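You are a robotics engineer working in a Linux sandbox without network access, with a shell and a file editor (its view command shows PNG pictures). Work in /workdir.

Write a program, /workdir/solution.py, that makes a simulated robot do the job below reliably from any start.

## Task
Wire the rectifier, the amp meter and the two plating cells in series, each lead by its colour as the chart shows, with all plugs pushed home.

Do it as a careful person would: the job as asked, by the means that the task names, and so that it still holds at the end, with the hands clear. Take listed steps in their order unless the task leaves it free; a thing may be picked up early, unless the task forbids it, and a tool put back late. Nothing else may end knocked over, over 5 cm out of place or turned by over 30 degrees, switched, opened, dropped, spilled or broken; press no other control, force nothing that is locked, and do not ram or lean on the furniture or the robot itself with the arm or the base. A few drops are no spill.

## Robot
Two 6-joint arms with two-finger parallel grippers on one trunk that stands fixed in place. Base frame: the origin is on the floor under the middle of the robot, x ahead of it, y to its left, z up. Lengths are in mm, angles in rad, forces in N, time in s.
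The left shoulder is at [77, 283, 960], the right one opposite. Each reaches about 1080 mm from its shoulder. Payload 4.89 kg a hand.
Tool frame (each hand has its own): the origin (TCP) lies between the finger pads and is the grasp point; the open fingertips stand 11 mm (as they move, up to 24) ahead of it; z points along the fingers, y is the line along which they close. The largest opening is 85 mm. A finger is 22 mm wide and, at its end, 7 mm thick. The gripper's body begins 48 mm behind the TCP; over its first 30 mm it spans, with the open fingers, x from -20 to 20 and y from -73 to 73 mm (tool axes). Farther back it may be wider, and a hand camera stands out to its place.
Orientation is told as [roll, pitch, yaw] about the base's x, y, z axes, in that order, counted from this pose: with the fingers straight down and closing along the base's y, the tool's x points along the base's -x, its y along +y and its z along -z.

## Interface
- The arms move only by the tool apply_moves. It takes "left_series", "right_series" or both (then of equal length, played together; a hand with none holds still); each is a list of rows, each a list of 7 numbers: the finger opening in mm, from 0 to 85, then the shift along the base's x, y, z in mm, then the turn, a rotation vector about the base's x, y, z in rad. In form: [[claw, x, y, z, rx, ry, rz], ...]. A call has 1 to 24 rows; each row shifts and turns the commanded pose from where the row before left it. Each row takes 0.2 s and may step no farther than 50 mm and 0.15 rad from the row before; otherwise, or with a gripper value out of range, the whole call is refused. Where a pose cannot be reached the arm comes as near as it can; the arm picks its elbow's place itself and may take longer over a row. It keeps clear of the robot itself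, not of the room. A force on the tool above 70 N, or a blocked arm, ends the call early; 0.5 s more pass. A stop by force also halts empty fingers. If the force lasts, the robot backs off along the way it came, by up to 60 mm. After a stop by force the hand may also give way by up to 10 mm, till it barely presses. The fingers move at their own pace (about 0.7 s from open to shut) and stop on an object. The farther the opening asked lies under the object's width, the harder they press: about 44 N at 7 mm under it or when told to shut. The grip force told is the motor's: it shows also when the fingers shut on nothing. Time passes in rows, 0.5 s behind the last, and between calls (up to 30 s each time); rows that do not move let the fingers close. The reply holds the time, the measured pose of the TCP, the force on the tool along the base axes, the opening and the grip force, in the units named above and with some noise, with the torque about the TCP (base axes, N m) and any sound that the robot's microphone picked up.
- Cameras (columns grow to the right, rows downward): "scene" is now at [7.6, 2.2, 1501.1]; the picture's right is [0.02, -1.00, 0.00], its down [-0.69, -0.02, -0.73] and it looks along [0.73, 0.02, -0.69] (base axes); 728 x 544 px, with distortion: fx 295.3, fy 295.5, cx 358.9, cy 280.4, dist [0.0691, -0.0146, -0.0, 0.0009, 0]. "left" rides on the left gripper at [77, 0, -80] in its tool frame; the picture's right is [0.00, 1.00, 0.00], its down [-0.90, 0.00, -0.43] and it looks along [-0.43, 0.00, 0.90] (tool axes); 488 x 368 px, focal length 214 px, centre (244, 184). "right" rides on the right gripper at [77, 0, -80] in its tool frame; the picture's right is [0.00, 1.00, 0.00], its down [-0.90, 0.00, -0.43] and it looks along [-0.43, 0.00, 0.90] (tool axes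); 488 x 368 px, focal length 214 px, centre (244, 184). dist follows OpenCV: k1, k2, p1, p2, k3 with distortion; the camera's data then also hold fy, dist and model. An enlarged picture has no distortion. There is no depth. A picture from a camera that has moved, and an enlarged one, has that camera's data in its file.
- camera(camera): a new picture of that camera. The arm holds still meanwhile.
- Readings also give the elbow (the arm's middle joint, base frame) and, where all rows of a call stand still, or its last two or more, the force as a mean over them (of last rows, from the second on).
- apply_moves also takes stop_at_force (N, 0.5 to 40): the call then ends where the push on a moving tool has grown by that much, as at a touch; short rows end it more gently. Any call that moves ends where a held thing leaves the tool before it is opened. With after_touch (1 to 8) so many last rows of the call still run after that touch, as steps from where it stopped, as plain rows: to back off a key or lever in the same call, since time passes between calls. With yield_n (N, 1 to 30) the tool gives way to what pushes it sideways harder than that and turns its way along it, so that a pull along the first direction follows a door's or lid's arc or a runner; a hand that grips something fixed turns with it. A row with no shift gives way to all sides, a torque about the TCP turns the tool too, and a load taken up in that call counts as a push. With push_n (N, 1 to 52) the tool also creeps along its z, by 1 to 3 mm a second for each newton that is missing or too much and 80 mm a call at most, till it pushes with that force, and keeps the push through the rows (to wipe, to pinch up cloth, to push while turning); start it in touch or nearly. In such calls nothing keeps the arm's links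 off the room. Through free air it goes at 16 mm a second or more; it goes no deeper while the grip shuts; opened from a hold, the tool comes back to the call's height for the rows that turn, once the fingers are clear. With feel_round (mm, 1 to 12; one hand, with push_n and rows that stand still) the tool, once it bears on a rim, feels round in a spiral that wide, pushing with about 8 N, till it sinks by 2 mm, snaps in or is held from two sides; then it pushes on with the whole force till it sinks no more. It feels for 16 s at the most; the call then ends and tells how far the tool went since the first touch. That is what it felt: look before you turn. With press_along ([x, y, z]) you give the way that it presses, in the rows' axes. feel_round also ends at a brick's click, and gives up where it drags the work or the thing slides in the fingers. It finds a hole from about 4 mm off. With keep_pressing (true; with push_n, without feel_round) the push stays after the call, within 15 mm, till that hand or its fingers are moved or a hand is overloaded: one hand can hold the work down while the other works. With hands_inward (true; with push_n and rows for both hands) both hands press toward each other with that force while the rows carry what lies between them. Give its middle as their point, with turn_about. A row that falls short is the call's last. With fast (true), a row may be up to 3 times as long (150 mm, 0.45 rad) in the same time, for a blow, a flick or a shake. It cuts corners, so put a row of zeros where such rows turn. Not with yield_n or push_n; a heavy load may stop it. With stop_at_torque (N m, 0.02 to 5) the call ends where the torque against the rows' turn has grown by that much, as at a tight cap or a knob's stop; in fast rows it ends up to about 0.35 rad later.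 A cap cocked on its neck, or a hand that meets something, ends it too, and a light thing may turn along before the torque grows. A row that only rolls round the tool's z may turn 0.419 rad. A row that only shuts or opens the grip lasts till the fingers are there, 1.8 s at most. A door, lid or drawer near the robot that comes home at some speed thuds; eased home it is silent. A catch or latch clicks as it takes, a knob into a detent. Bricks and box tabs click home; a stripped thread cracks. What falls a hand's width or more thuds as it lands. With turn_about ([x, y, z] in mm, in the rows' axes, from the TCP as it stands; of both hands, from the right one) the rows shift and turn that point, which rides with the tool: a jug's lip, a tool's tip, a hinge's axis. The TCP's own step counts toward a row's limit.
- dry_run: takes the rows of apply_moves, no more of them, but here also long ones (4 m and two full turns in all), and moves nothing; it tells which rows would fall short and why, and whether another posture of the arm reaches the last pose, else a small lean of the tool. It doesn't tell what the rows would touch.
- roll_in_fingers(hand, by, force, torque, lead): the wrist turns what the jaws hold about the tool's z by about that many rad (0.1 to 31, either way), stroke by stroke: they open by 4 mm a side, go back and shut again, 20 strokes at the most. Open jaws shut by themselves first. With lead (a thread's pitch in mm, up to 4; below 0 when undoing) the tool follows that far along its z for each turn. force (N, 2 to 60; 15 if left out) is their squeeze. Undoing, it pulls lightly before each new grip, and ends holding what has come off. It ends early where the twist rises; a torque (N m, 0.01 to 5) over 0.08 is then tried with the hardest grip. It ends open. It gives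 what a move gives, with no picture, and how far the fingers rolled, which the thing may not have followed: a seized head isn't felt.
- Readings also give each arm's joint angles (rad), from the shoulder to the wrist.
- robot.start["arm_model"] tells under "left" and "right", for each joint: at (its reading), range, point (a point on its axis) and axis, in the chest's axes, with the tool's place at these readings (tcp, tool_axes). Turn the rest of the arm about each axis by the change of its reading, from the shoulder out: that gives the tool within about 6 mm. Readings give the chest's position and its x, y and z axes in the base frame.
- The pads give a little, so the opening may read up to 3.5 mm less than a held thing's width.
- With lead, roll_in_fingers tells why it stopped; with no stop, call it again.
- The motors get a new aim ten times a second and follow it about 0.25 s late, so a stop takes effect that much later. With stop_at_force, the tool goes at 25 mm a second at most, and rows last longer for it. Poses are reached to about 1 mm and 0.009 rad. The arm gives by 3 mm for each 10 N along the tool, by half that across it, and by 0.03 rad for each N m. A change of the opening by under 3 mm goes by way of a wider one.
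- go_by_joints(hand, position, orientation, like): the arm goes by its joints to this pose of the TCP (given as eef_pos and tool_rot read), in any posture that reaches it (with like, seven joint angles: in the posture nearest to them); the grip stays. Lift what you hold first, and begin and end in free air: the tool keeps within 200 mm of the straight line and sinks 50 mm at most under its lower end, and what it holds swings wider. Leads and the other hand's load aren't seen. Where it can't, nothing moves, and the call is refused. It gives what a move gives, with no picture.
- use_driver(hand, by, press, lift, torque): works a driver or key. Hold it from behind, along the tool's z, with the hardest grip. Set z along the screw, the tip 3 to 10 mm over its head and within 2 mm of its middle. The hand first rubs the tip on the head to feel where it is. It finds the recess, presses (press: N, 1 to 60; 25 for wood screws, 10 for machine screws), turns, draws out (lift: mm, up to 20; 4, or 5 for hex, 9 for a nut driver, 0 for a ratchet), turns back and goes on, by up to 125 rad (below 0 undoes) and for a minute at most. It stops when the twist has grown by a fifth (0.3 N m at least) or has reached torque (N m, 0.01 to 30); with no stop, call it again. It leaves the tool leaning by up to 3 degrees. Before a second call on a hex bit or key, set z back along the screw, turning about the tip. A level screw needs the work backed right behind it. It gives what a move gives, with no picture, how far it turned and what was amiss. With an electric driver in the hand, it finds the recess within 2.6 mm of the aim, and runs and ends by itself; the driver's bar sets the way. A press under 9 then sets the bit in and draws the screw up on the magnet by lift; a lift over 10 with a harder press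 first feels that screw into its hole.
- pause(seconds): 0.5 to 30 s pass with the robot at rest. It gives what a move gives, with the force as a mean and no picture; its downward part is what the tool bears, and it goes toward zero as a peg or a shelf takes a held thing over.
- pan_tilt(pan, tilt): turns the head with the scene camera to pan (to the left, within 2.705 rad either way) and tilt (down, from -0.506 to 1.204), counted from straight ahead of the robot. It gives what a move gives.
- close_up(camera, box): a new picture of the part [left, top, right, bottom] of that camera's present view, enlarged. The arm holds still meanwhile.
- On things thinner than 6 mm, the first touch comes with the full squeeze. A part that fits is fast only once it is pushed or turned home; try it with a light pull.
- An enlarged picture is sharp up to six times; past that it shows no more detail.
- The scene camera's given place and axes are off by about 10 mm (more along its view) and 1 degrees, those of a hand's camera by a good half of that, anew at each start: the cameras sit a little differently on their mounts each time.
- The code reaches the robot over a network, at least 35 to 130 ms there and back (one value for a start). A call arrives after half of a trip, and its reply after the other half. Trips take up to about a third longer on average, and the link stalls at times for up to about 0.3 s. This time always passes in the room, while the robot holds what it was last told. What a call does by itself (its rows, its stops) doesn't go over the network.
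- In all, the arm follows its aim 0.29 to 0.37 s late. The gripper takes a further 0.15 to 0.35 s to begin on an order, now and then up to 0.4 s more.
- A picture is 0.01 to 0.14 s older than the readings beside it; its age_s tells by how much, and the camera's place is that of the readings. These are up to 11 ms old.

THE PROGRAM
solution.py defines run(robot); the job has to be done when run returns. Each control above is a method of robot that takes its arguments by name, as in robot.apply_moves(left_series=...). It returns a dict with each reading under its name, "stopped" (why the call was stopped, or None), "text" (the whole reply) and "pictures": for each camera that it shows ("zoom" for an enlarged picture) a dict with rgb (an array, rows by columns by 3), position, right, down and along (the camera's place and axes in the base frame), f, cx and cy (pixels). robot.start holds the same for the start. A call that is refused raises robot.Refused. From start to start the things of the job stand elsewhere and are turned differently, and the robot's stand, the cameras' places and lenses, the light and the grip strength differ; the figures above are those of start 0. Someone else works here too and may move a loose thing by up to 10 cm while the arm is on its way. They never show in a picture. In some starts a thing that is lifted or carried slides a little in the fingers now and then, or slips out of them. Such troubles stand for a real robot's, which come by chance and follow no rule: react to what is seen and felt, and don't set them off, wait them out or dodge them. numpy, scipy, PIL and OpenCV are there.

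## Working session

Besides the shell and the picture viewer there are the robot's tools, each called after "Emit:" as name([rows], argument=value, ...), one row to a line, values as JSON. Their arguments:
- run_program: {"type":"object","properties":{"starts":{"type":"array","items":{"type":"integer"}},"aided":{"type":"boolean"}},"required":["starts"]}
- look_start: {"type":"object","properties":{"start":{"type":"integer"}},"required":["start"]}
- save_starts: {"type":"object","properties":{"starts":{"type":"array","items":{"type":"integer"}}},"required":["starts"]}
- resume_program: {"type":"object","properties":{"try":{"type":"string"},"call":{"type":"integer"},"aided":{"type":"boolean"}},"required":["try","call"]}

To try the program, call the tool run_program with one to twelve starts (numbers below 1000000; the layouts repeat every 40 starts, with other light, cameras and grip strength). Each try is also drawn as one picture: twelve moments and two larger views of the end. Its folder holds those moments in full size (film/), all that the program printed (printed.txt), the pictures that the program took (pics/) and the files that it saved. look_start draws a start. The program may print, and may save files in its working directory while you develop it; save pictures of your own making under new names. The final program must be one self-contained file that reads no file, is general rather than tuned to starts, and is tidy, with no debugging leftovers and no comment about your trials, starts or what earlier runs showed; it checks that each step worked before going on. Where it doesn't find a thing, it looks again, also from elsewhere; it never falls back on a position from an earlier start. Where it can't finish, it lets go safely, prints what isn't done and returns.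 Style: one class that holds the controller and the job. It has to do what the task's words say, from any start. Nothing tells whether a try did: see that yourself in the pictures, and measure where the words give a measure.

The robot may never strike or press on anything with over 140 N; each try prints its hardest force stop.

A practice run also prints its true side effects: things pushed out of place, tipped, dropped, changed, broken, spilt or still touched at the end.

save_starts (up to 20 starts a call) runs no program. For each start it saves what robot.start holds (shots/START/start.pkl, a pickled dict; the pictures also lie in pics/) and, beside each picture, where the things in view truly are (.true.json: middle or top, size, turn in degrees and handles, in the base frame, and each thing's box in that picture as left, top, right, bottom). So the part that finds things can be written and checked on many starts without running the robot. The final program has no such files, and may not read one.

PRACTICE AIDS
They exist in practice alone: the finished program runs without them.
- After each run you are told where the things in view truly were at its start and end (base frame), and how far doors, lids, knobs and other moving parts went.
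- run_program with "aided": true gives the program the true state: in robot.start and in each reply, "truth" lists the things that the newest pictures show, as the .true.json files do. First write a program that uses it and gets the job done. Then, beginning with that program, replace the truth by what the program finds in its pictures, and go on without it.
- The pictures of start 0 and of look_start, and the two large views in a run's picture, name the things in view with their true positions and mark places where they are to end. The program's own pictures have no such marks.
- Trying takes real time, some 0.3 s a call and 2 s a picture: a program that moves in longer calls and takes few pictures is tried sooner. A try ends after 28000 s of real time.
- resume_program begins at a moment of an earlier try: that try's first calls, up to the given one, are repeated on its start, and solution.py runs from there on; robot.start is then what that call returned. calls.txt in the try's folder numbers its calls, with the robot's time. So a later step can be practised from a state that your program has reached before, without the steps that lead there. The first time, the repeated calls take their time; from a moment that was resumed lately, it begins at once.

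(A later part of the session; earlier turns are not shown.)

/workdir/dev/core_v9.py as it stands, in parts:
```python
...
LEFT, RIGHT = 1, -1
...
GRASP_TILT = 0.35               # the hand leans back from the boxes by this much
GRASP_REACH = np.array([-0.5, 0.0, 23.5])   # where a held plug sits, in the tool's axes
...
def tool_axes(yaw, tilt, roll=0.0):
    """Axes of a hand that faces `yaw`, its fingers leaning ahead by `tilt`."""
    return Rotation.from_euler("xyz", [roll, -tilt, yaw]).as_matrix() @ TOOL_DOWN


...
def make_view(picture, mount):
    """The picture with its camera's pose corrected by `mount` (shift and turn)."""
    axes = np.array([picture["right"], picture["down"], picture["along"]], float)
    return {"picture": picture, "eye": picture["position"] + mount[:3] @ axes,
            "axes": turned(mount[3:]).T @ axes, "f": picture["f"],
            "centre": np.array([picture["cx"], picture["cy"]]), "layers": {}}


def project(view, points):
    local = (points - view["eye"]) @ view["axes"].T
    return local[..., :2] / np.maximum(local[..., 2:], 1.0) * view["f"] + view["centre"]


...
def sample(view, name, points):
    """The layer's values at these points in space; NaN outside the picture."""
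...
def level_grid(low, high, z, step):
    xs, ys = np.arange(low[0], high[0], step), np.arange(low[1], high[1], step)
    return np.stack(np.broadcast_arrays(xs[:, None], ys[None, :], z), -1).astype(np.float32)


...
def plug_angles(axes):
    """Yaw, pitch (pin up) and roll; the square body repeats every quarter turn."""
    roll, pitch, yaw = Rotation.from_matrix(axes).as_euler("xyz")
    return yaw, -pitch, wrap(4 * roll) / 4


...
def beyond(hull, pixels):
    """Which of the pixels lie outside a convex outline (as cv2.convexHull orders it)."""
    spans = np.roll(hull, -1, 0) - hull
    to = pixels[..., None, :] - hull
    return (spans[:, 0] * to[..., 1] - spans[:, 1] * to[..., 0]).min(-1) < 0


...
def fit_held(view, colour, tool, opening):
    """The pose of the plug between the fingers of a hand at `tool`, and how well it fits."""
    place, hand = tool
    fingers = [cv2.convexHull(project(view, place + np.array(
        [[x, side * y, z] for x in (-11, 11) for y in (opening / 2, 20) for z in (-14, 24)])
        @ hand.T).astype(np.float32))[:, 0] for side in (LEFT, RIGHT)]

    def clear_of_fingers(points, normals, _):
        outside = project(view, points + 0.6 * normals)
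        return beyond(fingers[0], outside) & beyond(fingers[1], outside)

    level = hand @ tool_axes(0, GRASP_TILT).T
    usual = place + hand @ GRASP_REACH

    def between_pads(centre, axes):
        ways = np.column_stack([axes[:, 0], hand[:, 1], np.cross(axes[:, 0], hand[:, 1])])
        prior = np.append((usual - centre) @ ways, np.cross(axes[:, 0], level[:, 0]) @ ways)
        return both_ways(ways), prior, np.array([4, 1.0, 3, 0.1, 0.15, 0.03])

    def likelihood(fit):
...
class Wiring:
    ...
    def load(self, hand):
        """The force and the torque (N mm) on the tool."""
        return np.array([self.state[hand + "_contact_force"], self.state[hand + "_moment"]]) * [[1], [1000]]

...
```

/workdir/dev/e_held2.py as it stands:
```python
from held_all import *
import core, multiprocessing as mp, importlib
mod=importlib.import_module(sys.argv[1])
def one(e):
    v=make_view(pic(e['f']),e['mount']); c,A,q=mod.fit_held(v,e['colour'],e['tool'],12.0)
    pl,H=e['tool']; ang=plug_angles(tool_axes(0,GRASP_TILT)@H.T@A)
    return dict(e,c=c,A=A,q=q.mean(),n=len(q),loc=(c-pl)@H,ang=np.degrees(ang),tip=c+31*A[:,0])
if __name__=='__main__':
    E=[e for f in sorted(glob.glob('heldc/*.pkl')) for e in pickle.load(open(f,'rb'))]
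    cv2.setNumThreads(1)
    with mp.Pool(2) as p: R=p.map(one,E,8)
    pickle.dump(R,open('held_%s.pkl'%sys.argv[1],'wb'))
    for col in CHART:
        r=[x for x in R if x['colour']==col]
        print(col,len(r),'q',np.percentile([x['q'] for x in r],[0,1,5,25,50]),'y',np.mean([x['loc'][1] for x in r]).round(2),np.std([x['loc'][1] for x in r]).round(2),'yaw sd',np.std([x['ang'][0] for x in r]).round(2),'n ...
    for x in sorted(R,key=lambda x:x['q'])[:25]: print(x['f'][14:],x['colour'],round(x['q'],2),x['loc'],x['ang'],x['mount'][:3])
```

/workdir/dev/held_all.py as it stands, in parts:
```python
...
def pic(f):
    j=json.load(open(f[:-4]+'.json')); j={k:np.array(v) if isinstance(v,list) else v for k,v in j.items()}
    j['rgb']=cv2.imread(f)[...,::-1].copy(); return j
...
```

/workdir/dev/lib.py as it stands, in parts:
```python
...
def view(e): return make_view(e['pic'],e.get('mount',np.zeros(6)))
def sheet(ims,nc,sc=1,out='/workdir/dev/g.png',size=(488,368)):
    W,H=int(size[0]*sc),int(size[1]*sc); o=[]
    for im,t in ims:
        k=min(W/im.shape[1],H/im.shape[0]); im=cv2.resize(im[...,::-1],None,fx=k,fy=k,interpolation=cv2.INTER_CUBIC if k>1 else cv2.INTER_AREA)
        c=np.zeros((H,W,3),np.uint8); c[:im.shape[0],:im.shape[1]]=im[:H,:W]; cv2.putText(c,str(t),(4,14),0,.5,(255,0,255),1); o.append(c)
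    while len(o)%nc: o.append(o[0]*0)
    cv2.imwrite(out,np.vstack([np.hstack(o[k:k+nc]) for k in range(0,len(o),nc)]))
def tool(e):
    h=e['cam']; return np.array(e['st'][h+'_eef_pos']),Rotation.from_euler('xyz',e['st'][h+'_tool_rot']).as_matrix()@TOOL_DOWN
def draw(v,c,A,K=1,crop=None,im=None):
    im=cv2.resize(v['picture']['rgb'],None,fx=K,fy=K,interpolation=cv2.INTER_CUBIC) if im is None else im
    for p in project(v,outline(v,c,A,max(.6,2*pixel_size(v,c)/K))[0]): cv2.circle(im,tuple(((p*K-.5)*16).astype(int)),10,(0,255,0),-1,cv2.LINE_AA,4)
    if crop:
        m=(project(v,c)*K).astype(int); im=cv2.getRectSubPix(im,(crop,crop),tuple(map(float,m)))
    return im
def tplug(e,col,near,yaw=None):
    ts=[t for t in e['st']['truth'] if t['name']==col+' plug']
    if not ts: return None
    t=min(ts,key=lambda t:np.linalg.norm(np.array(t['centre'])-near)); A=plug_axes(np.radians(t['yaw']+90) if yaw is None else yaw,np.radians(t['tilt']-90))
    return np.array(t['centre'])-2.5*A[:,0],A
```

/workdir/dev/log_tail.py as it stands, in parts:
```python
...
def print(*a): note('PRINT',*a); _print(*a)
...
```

```bash
cd /workdir/dev && python - <<'E'
from held_all import *
from collections import Counter
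cnt=Counter(); vals=[]
for f in sorted(glob.glob('heldc/*.pkl')):
    E=pickle.load(open(f,'rb'))
    for e in E:
        if e['colour'] in('black','blue'):
            v=make_view(pic(e['f']),e['mount']); t=e['tool']; c=t[0]+t[1]@GRASP_REACH
            g=c+level_grid((-24,-2),(-12,2.1),3,1.)@(t[1]@tool_axes(0,GRASP_TILT).T).T
            b=np.nanmedian(sample(v,'blue',g)); vals.append(b)
            e['colour']='blue' if b>.35 else 'black'
        cnt[e['colour']]+=1
    pickle.dump(E,open(f,'wb'))
print(cnt,np.histogram(vals,np.arange(0,1.5,.1))[0])
E
cp core_v9.py core_a.py && python - <<'E'
s=open('/workdir/dev/core_a.py').read()
old="for y in (opening / 2, 20) for z in (-14, 24)])"
assert old in s
open('/workdir/dev/core_a.py','w').write(s.replace(old,"for y in (opening / 2 - 1.5, 20) for z in (-14, 24)])"))
E
for m in core_v9 core_a; do echo $m; OMP_NUM_THREADS=1 python e_held2.py $m | head -16; done
```

```text
Counter({'blue': 166, 'black': 165, 'yellow': 163, 'red': 163}) [154  11   0   0   0   0   6  77  77   6   0   0   0   0]
core_v9
red 163 q [0.75 0.76 0.78 0.8  0.83] y -0.06 0.59 yaw sd 0.36 n 108.0
yellow 163 q [0.64 0.78 0.8  0.83 0.85] y 0.04 0.56 yaw sd 0.31 n 107.0
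blue 166 q [0.51 0.58 0.77 0.82 0.84] y 0.06 0.61 yaw sd 0.3 n 102.0
black 165 q [0.44 0.56 0.68 0.82 0.83] y 0.03 0.57 yaw sd 0.35 n 104.0
049_start3034/pics/417_zoom.png black 0.44 [-2.04  1.19 21.77] [-0.35  0.88  1.26] [ 4.97 -2.98 12.5 ]
053_start4004/pics/547_zoom.png blue 0.51 [-1.83 -1.26 22.21] [ 0.07  0.83 -1.09] [ 6.69  1.91 13.37]
048_start3013/pics/202_zoom.png black 0.53 [-0.7  -0.54 22.76] [ 0.15  0.9  18.8 ] [-6.59 -3.5   1.06]
053_start4004/pics/424_zoom.png blue 0.58 [-0.67 -1.27 23.39] [ 0.31  0.63 -1.38] [ 6.69  1.91 13.37]
052_start4013/pics/244_zoom.png black 0.58 [-2.67  0.   22.16] [ -0.11   1.11 -17.95] [ 0.93 -1.64 12.18]
053_start4004/pics/493_zoom.png blue 0.59 [-1.24 -1.28 23.57] [ 0.32  0.02 -0.98] [ 6.69  1.91 13.37]
053_start4004/pics/459_zoom.png blue 0.59 [-1.11 -1.24 23.35] [ 0.41  0.25 -0.94] [ 6.69  1.91 13.37]
054_start4034/pics/408_zoom.png black 0.63 [-3.53 -0.52 24.05] [ -0.17   1.07 -20.29] [ 1.5   3.07 -7.85]
053_start4004/pics/135_zoom.png yellow 0.64 [-1.69 -1.24 24.44] [ 0.37  3.31 -1.46] [ 6.69  1.91 13.37]
052_start4010/pics/455_zoom.png black 0.64 [-0.7   0.19 24.3 ] [ -0.74   0.95 -22.35] [ 4.11  0.94 11.17]
048_start3013/pics/267_zoom.png black 0.64 [-3.76 -0.78 24.13] [ -0.09   2.34 -24.23] [-2.96 -1.06 -8.37]
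051_start3073/pics/371_zoom.png blue 0.65 [-2.58 -0.92 23.86] [-0.34  1.78  1.54] [-11.61  -2.51   0.06]
core_a
red 163 q [0.7  0.75 0.76 0.79 0.81] y -0.07 0.54 yaw sd 0.38 n 91.0
yellow 163 q [0.75 0.77 0.78 0.82 0.84] y 0.01 0.53 yaw sd 0.3 n 88.0
blue 166 q [0.7  0.75 0.78 0.8  0.82] y 0.04 0.53 yaw sd 0.22 n 83.0
black 165 q [0.53 0.55 0.69 0.82 0.84] y 0.02 0.53 yaw sd 0.32 n 86.0
049_start3034/pics/417_zoom.png black 0.53 [-3.05  1.18 23.13] [-0.23  1.55  2.32] [ 4.97 -2.98 12.5 ]
048_start3013/pics/202_zoom.png black 0.54 [-2.95 -0.32 22.75] [0.29 8.56 8.55] [-6.59 -3.5   1.06]
052_start4020/pics/490_zoom.png black 0.55 [-7.52 -0.72 23.54] [-1.02  0.92 -7.2 ] [ 2.32 -1.45 -7.67]
052_start4013/pics/244_zoom.png black 0.56 [-3.52  0.04 23.44] [-0.06  1.79 -0.15] [ 0.93 -1.64 12.18]
054_start4034/pics/408_zoom.png black 0.58 [-3.34 -0.52 23.76] [ -0.23   0.99 -10.95] [ 1.5   3.07 -7.85]
052_start4013/pics/188_zoom.png black 0.61 [-2.58  0.07 23.8 ] [ 0.05  1.54 19.  ] [-4.1   1.57  5.02]
052_start4010/pics/455_zoom.png black 0.62 [-0.83  0.17 24.49] [ -0.71   1.02 -17.36] [ 4.11  0.94 11.17]
049_start3030/pics/476_zoom.png black 0.66 [-3.59  0.54 21.71] [ -0.42   0.91 -17.86] [ 1.55 -5.88  6.11]
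047_start3006/pics/533_zoom.png black 0.69 [-5.56  0.16 22.12] [ 1.2  -0.32 23.86] [ 5.01 -2.53  5.52]
052_start4019/pics/489_zoom.png red 0.7 [-2.15  0.65 21.64] [-0.72  0.4   1.24] [ 2.23  1.03 -3.19]
051_start3073/pics/371_zoom.png blue 0.7 [-2.74 -0.93 24.02] [-0.46  2.02  2.12] [-11.61  -2.51   0.06]
052_start4006/pics/342_zoom.png black 0.7 [-0.08  0.02 18.59] [ 0.36  3.62 19.4 ] [  3.4    1.02 -21.18]
```

```bash
cd /workdir/dev && python - <<'E'
s=open('/workdir/dev/core_v9.py').read()
old="for y in (opening / 2, 20) for z in (-14, 24)])"
open('/workdir/dev/core_b.py','w').write(s.replace(old,"for y in (opening / 2 - 1.0, 20) for z in (-14, 24)])"))
E
cat > e_held3.py <<'E'
from lib import *
import multiprocessing as mp, importlib
mods=[importlib.import_module(m) for m in sys.argv[1:]]
def one(run):
    cv2.setNumThreads(1)
    log=pickle.load(open(run+'/log.pkl','rb')); out=[]
    for i,e in enumerate(log):
        if not isinstance(e,dict) or e.get('tag')!='see_held' or not e.get('colour'): continue
        if 'png' in e['pic']: e['pic']['rgb']=cv2.imdecode(e['pic'].pop('png'),1)
        h=e['cam']; gap=e['st'][h+'_finger_gap']; v=view(e); col=e['colour']; r=[]
        for m in mods:
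            c,A,q=m.fit_held(v,col,tool(e),gap); r.append((c,A,q.mean()))
        T=tplug(e,col,r[0][0],plug_angles(r[0][1])[0]) if 'truth' in e['st'] else None
        b=e['bench'][h] if isinstance(e['bench'],dict) else 740
        out.append(dict(run=run,i=i,col=col,gap=gap,r=r,T=T,b=b,tool=tool(e)))
    return out
if __name__=='__main__':
    runs=sorted(f[:-8] for f in glob.glob('../runs/*/log.pkl'))
    with mp.Pool(2) as p: R=sum(p.map(one,runs,1),[])
    pickle.dump(R,open('held3.pkl','wb'))
    for name,S in (('flat',[x for x in R if x['gap']<12.6]),('diag',[x for x in R if x['gap']>=12.6])):
        for k,m in enumerate(sys.argv[1:]):
            tip=lambda x,k:x['r'][k][0]+31*x['r'][k][1][:,0]
            d=np.array([np.abs(tip(x,k)-tip(x,0)) for x in S])
            print(name,len(S),m,'q',np.percentile([x['r'][k][2] for x in S],[0,1,5,25,50]),'tip diff p50/p95/max',*np.percentile(d,[50,95,100],0))
            t=np.array([tip(x,k)-x['T'][0]-31*x['T'][1][:,0]-[0,0,x['b']-740] for x in S if x['T'] and abs((x['r'][0][0]-x['T'][0])[1])<4])
            if len(t): print('    vs truth',len(t),t.mean(0),t.std(0))
E
time OMP_NUM_THREADS=1 python e_held3.py core_v9 core_b core_a
```

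```text
flat 843 core_v9 q [0.55 0.72 0.78 0.82 0.84] tip diff p50/p95/max [0. 0. 0.] [0. 0. 0.] [0. 0. 0.]
    vs truth 653 [ 0.47 -0.01  0.68] [0.96 0.85 0.57]
flat 843 core_b q [0.56 0.74 0.77 0.81 0.83] tip diff p50/p95/max [0.23 0.07 0.11] [0.9  0.49 0.33] [7.06 1.5  9.98]
    vs truth 653 [ 0.2  -0.04  0.78] [0.99 0.81 0.68]
flat 843 core_a q [0.56 0.73 0.76 0.8  0.83] tip diff p50/p95/max [0.3  0.09 0.14] [0.98 0.61 0.38] [7.32 2.46 9.94]
    vs truth 653 [ 0.16 -0.06  0.8 ] [0.97 0.79 0.8 ]
diag 25 core_v9 q [0.7  0.72 0.79 0.83 0.87] tip diff p50/p95/max [0. 0. 0.] [0. 0. 0.] [0. 0. 0.]
    vs truth 21 [ 1.64 -0.07  0.64] [1.91 0.91 0.54]
diag 25 core_b q [0.78 0.79 0.81 0.85 0.86] tip diff p50/p95/max [0.97 0.09 0.29] [5.3  0.29 1.11] [5.78 0.41 1.41]
    vs truth 21 [-0.04 -0.05  1.08] [1.35 0.86 0.52]
diag 25 core_a q [0.8  0.81 0.82 0.84 0.86] tip diff p50/p95/max [1.64 0.13 0.43] [5.5  0.31 1.11] [5.91 0.41 1.45]
    vs truth 21 [-0.38 -0.05  1.16] [1.25 0.83 0.52]
real	5m5.368s
user	9m56.751s
sys	0m4.615s
```

```bash
cd /workdir && cmp solution.py dev/core_v9.py && echo "solution = v9" && cd dev && python - <<'E'
from lib import *
R=pickle.load(open('held3.pkl','rb')); ims=[]; logs={}
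tip=lambda x,k:x['r'][k][0]+31*x['r'][k][1][:,0]
for x in R:
    d=[tip(x,k)-tip(x,0) for k in (1,2)]
    if max(np.abs(e[1:]).max() for e in d)>1.3:
        t=[tip(x,k)-x['T'][0]-31*x['T'][1][:,0]-[0,0,x['b']-740] for k in range(3)] if x['T'] else None
        print(x['run'][8:],x['i'],x['col'],x['gap'],'q',[round(r[2],2) for r in x['r']],'pitch',[round(np.degrees(plug_angles(r[1])[1])) for r in x['r']],'diff',*d,'| truth err',*(t or []))
        if len(ims)<24 and x['gap']<12.6:
            e=load(x['run'])[x['i']]; v=view(e)
            for k in (0,1): ims.append((draw(v,*x['r'][k][:2])[:,94:394],f"{x['run'][-4:]} {x['i']} m{k}"))
sheet(ims,6,1,size=(300,368),out='/workdir/dev/held_cmp.png')
E
```

```text
solution = v9
010_start3 26 yellow 12.0 q [np.float32(0.78), np.float32(0.82), np.float32(0.82)] pitch [1, 1, 1] diff [-0.52  1.5   0.11] [-0.3   1.54 -0.01] | truth err [ 1.83 -0.78  1.04] [1.31 0.72 1.15] [1.53 0.76 1.03]
010_start6 39 black 16.8 q [np.float32(0.84), np.float32(0.86), np.float32(0.86)] pitch [3, -1, -2] diff [-5.78  0.25  1.41] [-5.91  0.24  1.45] | truth err [ 5.09 -0.54  0.06] [-0.7  -0.3   1.47] [-0.83 -0.3   1.51]
017_start14 45 blue 12.1 q [np.float32(0.7), np.float32(0.87), np.float32(0.87)] pitch [-2, 0, 0] diff [-1.98 -1.15  4.06] [-2.07 -1.15  4.1 ] | truth err [ 0.39  0.82 -2.86] [-1.59 -0.33  1.2 ] [-1.68 -0.33  1.25]
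018_start19 94 yellow 12.0 q [np.float32(0.87), np.float32(0.85), np.float32(0.89)] pitch [-15, -15, -15] diff [-0.62 -1.01  0.27] [-2.42 -1.1   1.36] | truth err [10.27 -2.55 -3.52] [ 9.65 -3.57 -3.25] [ 7.85 -3.65 -2.16]
018_start19 114 yellow 11.9 q [np.float32(0.73), np.float32(0.78), np.float32(0.6)] pitch [-12, -20, -13] diff [ 2.07  0.02 -3.74] [ 0.04 -1.41 -0.23] | truth err [2.06 0.87 2.25] [ 4.14  0.88 -1.49] [ 2.11 -0.55  2.02]
018_start19 116 yellow 11.9 q [np.float32(0.84), np.float32(0.75), np.float32(0.65)] pitch [-19, -19, -13] diff [0.06 0.86 0.09] [-2.53 -0.23  3.76] | truth err [ 4.68  0.35 -0.57] [ 4.74  1.21 -0.48] [2.14 0.12 3.19]
023_start82 24 yellow 12.1 q [np.float32(0.73), np.float32(0.78), np.float32(0.8)] pitch [2, -24, -24] diff [ 0.65  1.42 -9.98] [ 0.6   1.71 -9.94] | truth err [ 2.53 -2.49 -0.04] [  3.18  -1.06 -10.02] [ 3.13 -0.78 -9.98]
023_start82 59 black 11.8 q [np.float32(0.82), np.float32(0.82), np.float32(0.89)] pitch [1, 1, -24] diff [ 0.2   0.05 -0.12] [ 0.79  2.46 -9.78] | truth err [ 1.15 -2.28 -0.08] [ 1.35 -2.23 -0.19] [ 1.95  0.18 -9.85]
024_start139 52 black 12.0 q [np.float32(0.73), np.float32(0.85), np.float32(0.87)] pitch [-3, 0, 0] diff [-1.48  1.04  3.65] [-1.61  1.    3.68] | truth err [ 1.84 -0.72 -2.96] [0.36 0.32 0.69] [0.23 0.28 0.72]
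027_start179 66 red 12.1 q [np.float32(0.8), np.float32(0.73), np.float32(0.71)] pitch [-1, 0, 0] diff [ 0.7   0.21 -0.05] [ 1.76 -1.95 -0.26] | truth err [0.64 1.19 0.64] [1.35 1.4  0.59] [ 2.41 -0.76  0.39]
045_start1019 66 red 12.1 q [np.float32(0.8), np.float32(0.82), np.float32(0.79)] pitch [-6, -8, -8] diff [-3.81  0.57  1.09] [-4.45  0.43  1.3 ] | truth err
046_start2012 59 red 11.9 q [np.float32(0.82), np.float32(0.75), np.float32(0.74)] pitch [2, 1, 1] diff [-1.01  1.46 -0.16] [-0.97  1.46 -0.17] | truth err
046_start2038 52 black 11.9 q [np.float32(0.72), np.float32(0.86), np.float32(0.85)] pitch [0, 2, 2] diff [-2.37  1.38  3.7 ] [-2.42  1.4   3.74] | truth err
```

View /workdir/dev/held_cmp.png

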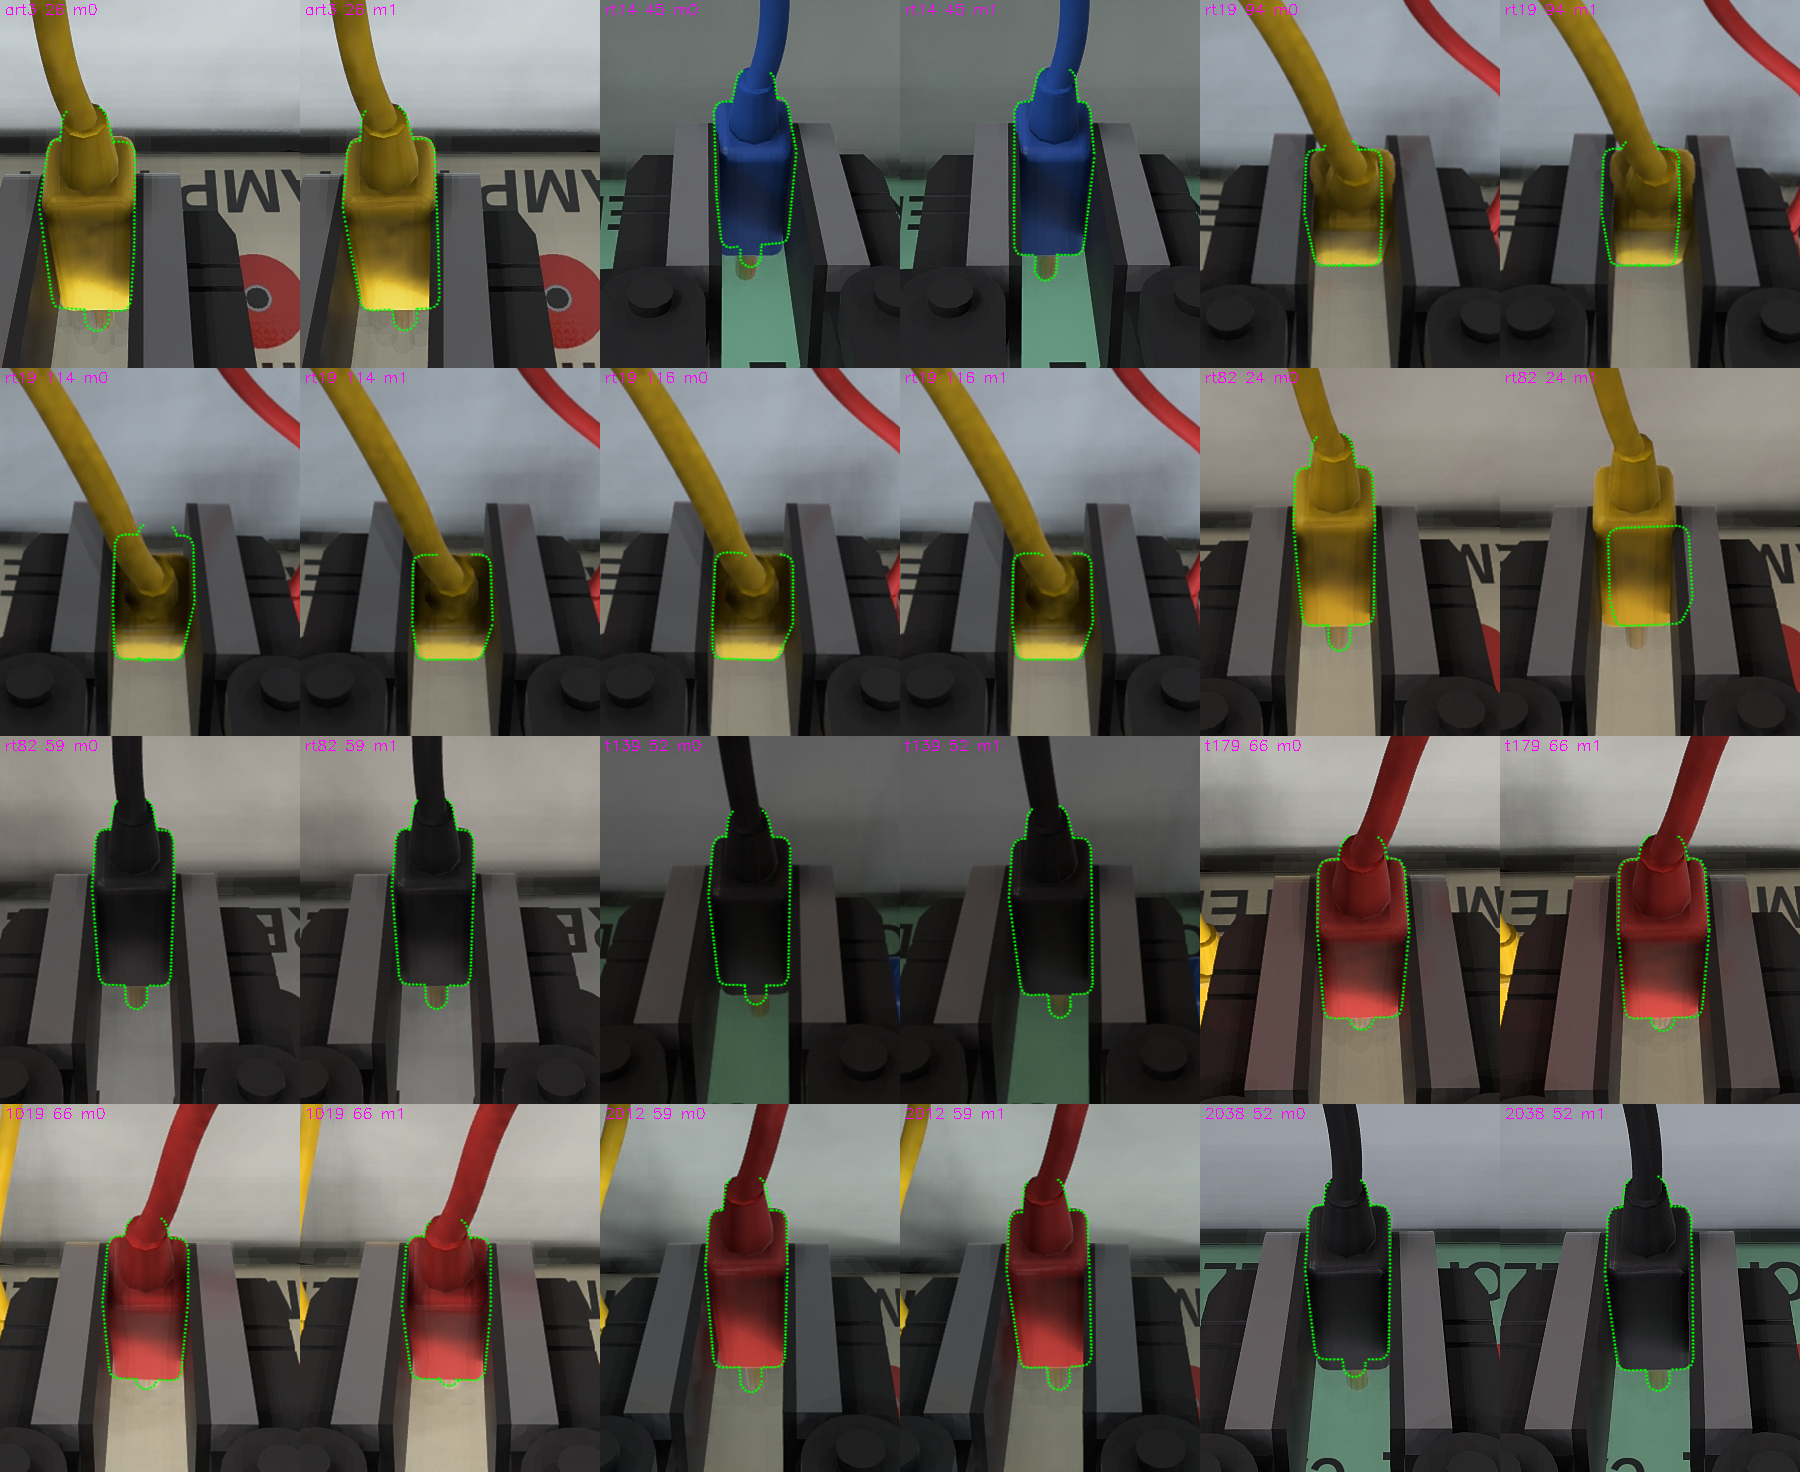

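```bash
cd /workdir/dev && python - <<'E'
s=open('core_v9.py').read()
old=s[s.index("    fingers = [cv2.convexHull(project(view, place + np.array("):s.index("    level = hand @ tool_axes(0, GRASP_TILT).T")]
new='''    fingers = [place + np.array([[x, side * y, z] for x in (-11, 11) for y in (opening / 2 - MARGIN, 20)
                                 for z in (-14, 24)]) @ hand.T for side in (LEFT, RIGHT)]

    def clear_of_fingers(points, normals, _):
        """The fingers lie against the plug, so they are taken to be as far aside as it seems to be."""
        across = (points - place) @ hand[:, 1]
        aside = (across.min() + across.max()) / 2 * hand[:, 1]
        outside = project(view, points + 0.6 * normals)
        return np.all([beyond(cv2.convexHull(project(view, finger + aside).astype(np.float32))[:, 0], outside)
                       for finger in fingers], 0)

'''
new=new.replace("    fingers = [","\n    fingers = [",0)
open('core_c.py','w').write(s.replace(old,new.replace('MARGIN','0.0')))
open('core_d.py','w').write(s.replace(old,new.replace('MARGIN','0.6')))
E
for m in core_c core_d; do echo $m; OMP_NUM_THREADS=1 python e_held2.py $m | head -14; done
```

```text
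core_c
red 163 q [0.73 0.76 0.78 0.8  0.82] y -0.05 0.53 yaw sd 0.35 n 99.0
yellow 163 q [0.77 0.78 0.79 0.82 0.85] y 0.02 0.51 yaw sd 0.32 n 97.0
blue 166 q [0.67 0.77 0.8  0.82 0.84] y 0.05 0.52 yaw sd 0.24 n 92.0
black 165 q [0.46 0.56 0.7  0.83 0.84] y 0.02 0.52 yaw sd 0.33 n 96.0
049_start3034/pics/417_zoom.png black 0.46 [-3.55  1.29 25.27] [ 0.13 -0.59 13.78] [ 4.97 -2.98 12.5 ]
052_start4013/pics/244_zoom.png black 0.55 [-2.36  0.04 21.75] [ -0.07   0.92 -17.11] [ 0.93 -1.64 12.18]
048_start3013/pics/202_zoom.png black 0.56 [-0.64 -0.53 22.77] [ 0.14  0.92 21.23] [-6.59 -3.5   1.06]
054_start4034/pics/408_zoom.png black 0.66 [-3.24 -0.54 23.63] [ -0.27   0.93 -23.4 ] [ 1.5   3.07 -7.85]
051_start3073/pics/371_zoom.png blue 0.67 [-2.39 -0.88 23.58] [-0.11  1.64  1.66] [-11.61  -2.51   0.06]
048_start3013/pics/267_zoom.png black 0.68 [-3.33 -0.86 23.45] [ -0.24   1.99 -24.26] [-2.96 -1.06 -8.37]
052_start4006/pics/342_zoom.png black 0.68 [-1.19 -0.02 20.53] [ 0.45  4.69 19.13] [  3.4    1.02 -21.18]
047_start3006/pics/533_zoom.png black 0.69 [-5.92  0.08 22.64] [ 0.92 -0.18 29.8 ] [ 5.01 -2.53  5.52]
052_start4010/pics/455_zoom.png black 0.7 [-0.91  0.22 24.77] [ -0.69   1.28 -26.55] [ 4.11  0.94 11.17]
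052_start4013/pics/188_zoom.png black 0.7 [-2.35  0.05 23.59] [ 0.12  1.58 26.16] [-4.1   1.57  5.02]
core_d
red 163 q [0.72 0.76 0.77 0.79 0.82] y -0.07 0.53 yaw sd 0.36 n 95.0
yellow 163 q [0.75 0.77 0.78 0.82 0.84] y 0.01 0.52 yaw sd 0.28 n 93.0
blue 166 q [0.7  0.75 0.78 0.81 0.83] y 0.04 0.53 yaw sd 0.22 n 88.0
black 165 q [0.48 0.54 0.69 0.82 0.84] y 0.01 0.52 yaw sd 0.3 n 91.0
049_start3034/pics/417_zoom.png black 0.48 [-3.15  1.19 23.28] [-0.25  1.63 -5.18] [ 4.97 -2.98 12.5 ]
052_start4013/pics/244_zoom.png black 0.54 [-3.55  0.03 23.48] [-0.07  1.82 -0.47] [ 0.93 -1.64 12.18]
054_start4034/pics/408_zoom.png black 0.55 [-3.49 -0.53 23.87] [-0.24  0.91 -3.48] [ 1.5   3.07 -7.85]
052_start4010/pics/455_zoom.png black 0.61 [-0.76  0.19 24.41] [ -0.61   1.   -20.21] [ 4.11  0.94 11.17]
048_start3013/pics/202_zoom.png black 0.62 [-0.98 -0.54 23.26] [ 0.    1.17 23.42] [-6.59 -3.5   1.06]
049_start3030/pics/476_zoom.png black 0.63 [-4.21  0.58 22.54] [ -0.32   1.33 -20.87] [ 1.55 -5.88  6.11]
047_start3006/pics/533_zoom.png black 0.64 [-6.02  0.16 22.62] [ 1.08 -0.15 27.  ] [ 5.01 -2.53  5.52]
052_start4006/pics/342_zoom.png black 0.68 [-0.2   0.   18.86] [ 0.37  3.81 20.56] [  3.4    1.02 -21.18]
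052_start4013/pics/188_zoom.png black 0.69 [-3.11  0.13 24.69] [ 0.11  2.1  24.22] [-4.1   1.57  5.02]
053_start4021/pics/424_zoom.png black 0.7 [-3.08  0.61 22.02] [ 0.47  1.69 21.72] [ 2.4   1.8  -4.07]
```

```bash
cd /workdir/dev && time OMP_NUM_THREADS=1 python e_held3.py core_v9 core_c core_d && python - <<'E'
from lib import *
R=pickle.load(open('held3.pkl','rb'))
tip=lambda x,k:x['r'][k][0]+31*x['r'][k][1][:,0]
for x in R:
    d=[tip(x,k)-tip(x,0) for k in (1,2)]
    if max(np.abs(e[1:]).max() for e in d)>1.3:
        t=[tip(x,k)-x['T'][0]-31*x['T'][1][:,0]-[0,0,x['b']-740] for k in range(3)] if x['T'] else None
        print(x['run'][8:],x['i'],x['col'],x['gap'],'q',np.array([r[2] for r in x['r']]),'pitch',[round(np.degrees(plug_angles(r[1])[1])) for r in x['r']],'diff',*d,'| truth err',*(t or []))
E
```

```text
flat 843 core_v9 q [0.55 0.72 0.78 0.82 0.84] tip diff p50/p95/max [0. 0. 0.] [0. 0. 0.] [0. 0. 0.]
    vs truth 653 [ 0.47 -0.01  0.68] [0.96 0.85 0.57]
flat 843 core_c q [0.65 0.75 0.78 0.82 0.84] tip diff p50/p95/max [0.1  0.07 0.04] [0.63 0.59 0.19] [6.3  1.59 4.21]
    vs truth 653 [ 0.4  -0.03  0.7 ] [0.98 0.75 0.54]
flat 843 core_d q [0.62 0.74 0.77 0.81 0.83] tip diff p50/p95/max [0.18 0.09 0.08] [0.85 0.66 0.29] [7.33 1.59 9.86]
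    vs truth 653 [ 0.22 -0.04  0.77] [0.99 0.74 0.68]
diag 25 core_v9 q [0.7  0.72 0.79 0.83 0.87] tip diff p50/p95/max [0. 0. 0.] [0. 0. 0.] [0. 0. 0.]
    vs truth 21 [ 1.64 -0.07  0.64] [1.91 0.91 0.54]
diag 25 core_c q [0.76 0.77 0.8  0.84 0.85] tip diff p50/p95/max [1.35 0.07 0.2 ] [3.45 0.35 0.59] [4.11 0.47 0.6 ]
    vs truth 21 [ 2.6  -0.06  0.47] [1.81 0.8  0.56]
diag 25 core_d q [0.81 0.82 0.84 0.86 0.87] tip diff p50/p95/max [1.57 0.12 0.48] [5.42 0.32 1.13] [5.79 0.41 1.39]
    vs truth 21 [-0.64 -0.05  1.22] [0.68 0.81 0.45]
010_start3 26 yellow 12.0 q [0.78 0.82 0.81] pitch [1, 1, 1] diff [-0.28  1.59 -0.  ] [-0.2   1.59 -0.04] | truth err [ 1.83 -0.78  1.04] [1.55 0.81 1.04] [1.64 0.81 1.  ]
010_start6 39 black 16.8 q [0.84 0.85 0.87] pitch [3, 3, -1] diff [ 0.03  0.   -0.02] [-5.79  0.25  1.39] | truth err [ 5.09 -0.54  0.06] [ 5.12 -0.54  0.05] [-0.71 -0.29  1.45]
013_start3 38 blue 12.2 q [0.55 0.65 0.62] pitch [-7, -6, -6] diff [-0.05 -0.06  0.47] [-1.53 -0.    1.33] | truth err [ 1.57 -0.1  -2.23] [ 1.53 -0.16 -1.76] [ 0.05 -0.11 -0.91]
017_start14 45 blue 12.1 q [0.7  0.86 0.87] pitch [-2, 1, 0] diff [-1.56 -1.19  3.82] [-1.87 -1.16  4.  ] | truth err [ 0.39  0.82 -2.86] [-1.17 -0.37  0.96] [-1.47 -0.34  1.14]
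018_start19 114 yellow 11.9 q [0.73 0.79 0.85] pitch [-12, -19, -20] diff [ 3.17 -0.22 -4.21] [ 1.67 -0.   -3.6 ] | truth err [2.06 0.87 2.25] [ 5.24  0.65 -1.96] [ 3.73  0.87 -1.35]
023_start82 24 yellow 12.1 q [0.73 0.76 0.8 ] pitch [2, 2, -24] diff [-0.67 -0.1   0.09] [ 0.43  0.82 -9.86] | truth err [ 2.53 -2.49 -0.04] [ 1.86 -2.59  0.04] [ 2.96 -1.67 -9.91]
024_start139 52 black 12.0 q [0.73 0.86 0.87] pitch [-3, 0, 0] diff [-1.31  1.01  3.52] [-1.47  1.01  3.6 ] | truth err [ 1.84 -0.72 -2.96] [0.54 0.3  0.56] [0.37 0.3  0.64]
046_start2012 24 yellow 12.1 q [0.8  0.77 0.83] pitch [1, 2, 1] diff [ 0.18  1.49 -0.11] [ 0.02  1.34 -0.14] | truth err
046_start2012 59 red 11.9 q [0.82 0.78 0.77] pitch [2, 1, 1] diff [-1.15  1.41 -0.1 ] [-1.08  1.44 -0.11] | truth err
046_start2038 52 black 11.9 q [0.72 0.87 0.85] pitch [0, 3, 2] diff [-2.1   1.34  3.59] [-2.29  1.36  3.66] | truth err
real	5m56.116s
user	11m34.037s
sys	0m5.275s
```

```bash
cd /workdir/dev && cmp ../solution.py core_v9.py && echo "solution = v9" && python - <<'E'
from held_all import *
import core_c, core_v9
R=pickle.load(open('held_core_c.pkl','rb')); ims=[]
for x in R:
    if '4004' in x['f'] and x['colour']=='blue':
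        v=make_view(pic(x['f']),x['mount']); print(x['f'][-12:],round(float(x['q']),2),x['loc'],x['ang'])
        ims.append((draw(v,x['c'],x['A'])[:,94:394],'4004 '+x['f'][-12:-9]))
for x in sorted((x for x in R if x['colour']=='black'),key=lambda x:x['q'])[:7]:
    v=make_view(pic(x['f']),x['mount'])
    fits=[m.fit_held(v,'black',x['tool'],16.6) for m in (core_v9,core_c)]
    print(x['f'][14:],'gap12:',round(float(x['q']),2),'gap16.6 v9/c:',[round(float(f[2].mean()),2) for f in fits])
    ims.append((draw(v,*fits[1][:2])[:,94:394],x['run'][-4:]+' gap 16.6'))
sheet(ims,6,1,size=(300,368),out='/workdir/dev/held_c.png')
E
diff core_v9.py core_c.py
```

```text
solution = v9
424_zoom.png 0.79 [-0.85 -1.14 23.59] [ 0.64  0.63 -2.1 ]
459_zoom.png 0.84 [-1.28 -1.19 23.59] [ 0.57  0.32 -1.5 ]
493_zoom.png 0.85 [-1.36 -1.21 23.74] [ 0.49  0.06 -1.47]
547_zoom.png 0.78 [-2.17 -1.16 22.68] [ 0.43  1.03 -2.01]
581_zoom.png 0.82 [-0.19 -1.15 22.66] [ 0.54  2.35 -1.71]
049_start3034/pics/417_zoom.png gap12: 0.46 gap16.6 v9/c: [0.75, 0.87]
052_start4013/pics/244_zoom.png gap12: 0.55 gap16.6 v9/c: [0.81, 0.82]
048_start3013/pics/202_zoom.png gap12: 0.56 gap16.6 v9/c: [0.81, 0.88]
054_start4034/pics/408_zoom.png gap12: 0.66 gap16.6 v9/c: [0.85, 0.78]
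048_start3013/pics/267_zoom.png gap12: 0.68 gap16.6 v9/c: [0.81, 0.83]
052_start4006/pics/342_zoom.png gap12: 0.68 gap16.6 v9/c: [0.87, 0.88]
047_start3006/pics/533_zoom.png gap12: 0.69 gap16.6 v9/c: [0.82, 0.85]
537,539c537,538
<     fingers = [cv2.convexHull(project(view, place + np.array(
<         [[x, side * y, z] for x in (-11, 11) for y in (opening / 2, 20) for z in (-14, 24)])
<         @ hand.T).astype(np.float32))[:, 0] for side in (LEFT, RIGHT)]
---
>     fingers = [place + np.array([[x, side * y, z] for x in (-11, 11) for y in (opening / 2 - 0.0, 20)
>                                  for z in (-14, 24)]) @ hand.T for side in (LEFT, RIGHT)]
541a541,543
>         """The fingers lie against the plug, so they are taken to be as far aside as it seems to be."""
>         across = (points - place) @ hand[:, 1]
>         aside = (across.min() + across.max()) / 2 * hand[:, 1]
543c545,546
<         return beyond(fingers[0], outside) & beyond(fingers[1], outside)
---
>         return np.all([beyond(cv2.convexHull(project(view, finger + aside).astype(np.float32))[:, 0], outside)
>                        for finger in fingers], 0)
```

View /workdir/dev/held_c.png

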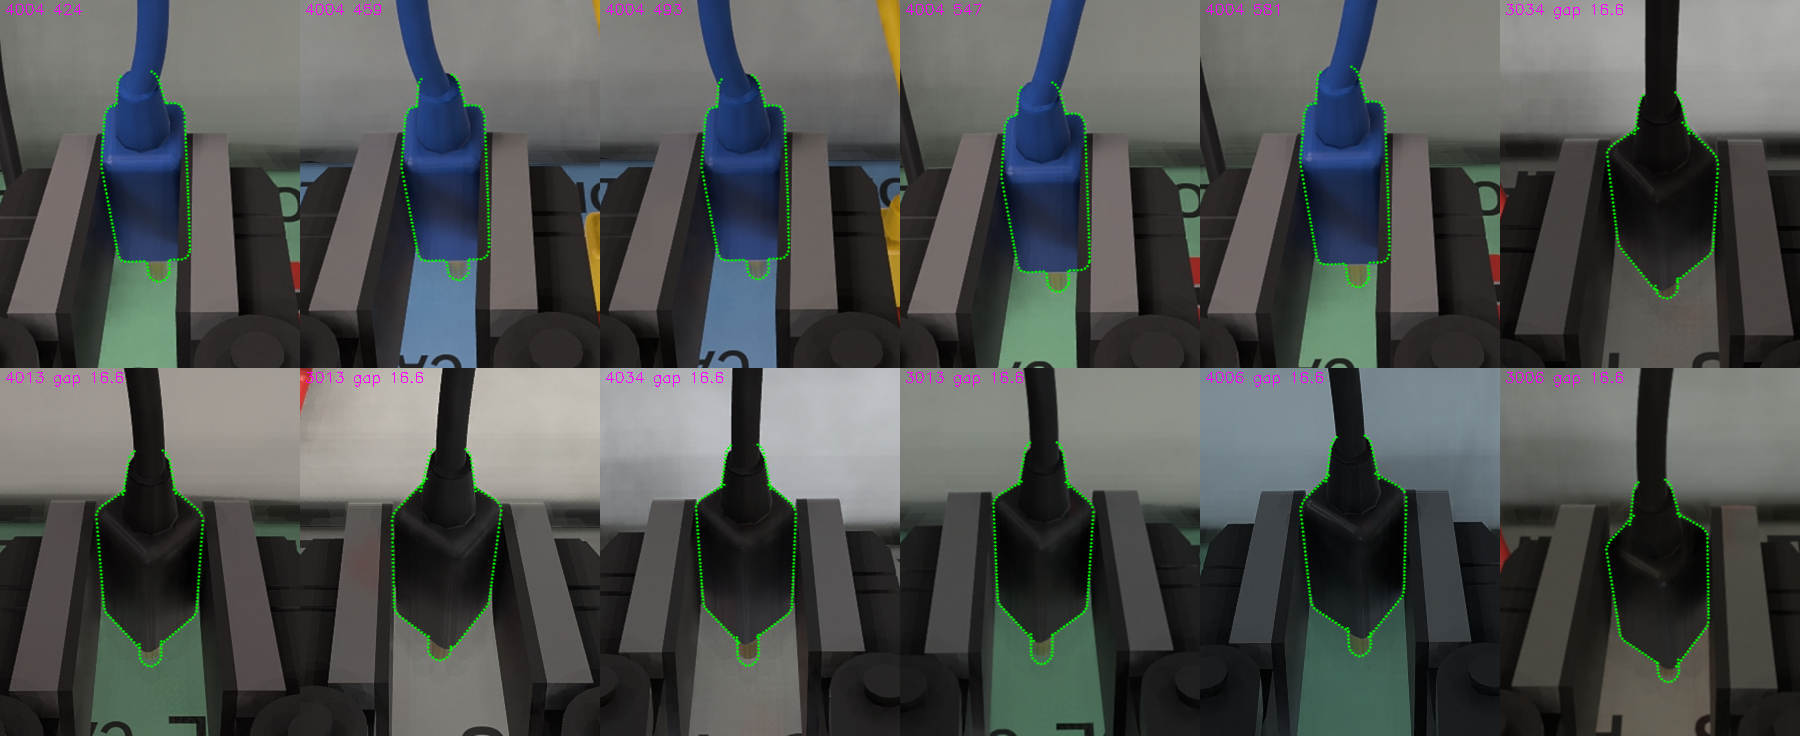

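```bash
cd /workdir/dev && python - <<'E'
s=open('core_c.py').read()
old="for y in (opening / 2 - 0.0, 20)"
assert s.count(old)==1
open('core_v10.py','w').write(s.replace(old,"for y in (opening / 2, 20)"))
E
cp core_v10.py core.py && cp core_v10.py ../solution.py && cd .. && python -c "import solution" && sed -n 533,550p solution.py
```

```text
def fit_held(view, colour, tool, opening):
    """The pose of the plug between the fingers of a hand at `tool`, and how well it fits."""
    place, hand = tool
    fingers = [place + np.array([[x, side * y, z] for x in (-11, 11) for y in (opening / 2, 20)
                                 for z in (-14, 24)]) @ hand.T for side in (LEFT, RIGHT)]

    def clear_of_fingers(points, normals, _):
        """The fingers lie against the plug, so they are taken to be as far aside as it seems to be."""
        across = (points - place) @ hand[:, 1]
        aside = (across.min() + across.max()) / 2 * hand[:, 1]
        outside = project(view, points + 0.6 * normals)
        return np.all([beyond(cv2.convexHull(project(view, finger + aside).astype(np.float32))[:, 0], outside)
                       for finger in fingers], 0)

    level = hand @ tool_axes(0, GRASP_TILT).T
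    usual = place + hand @ GRASP_REACH
```

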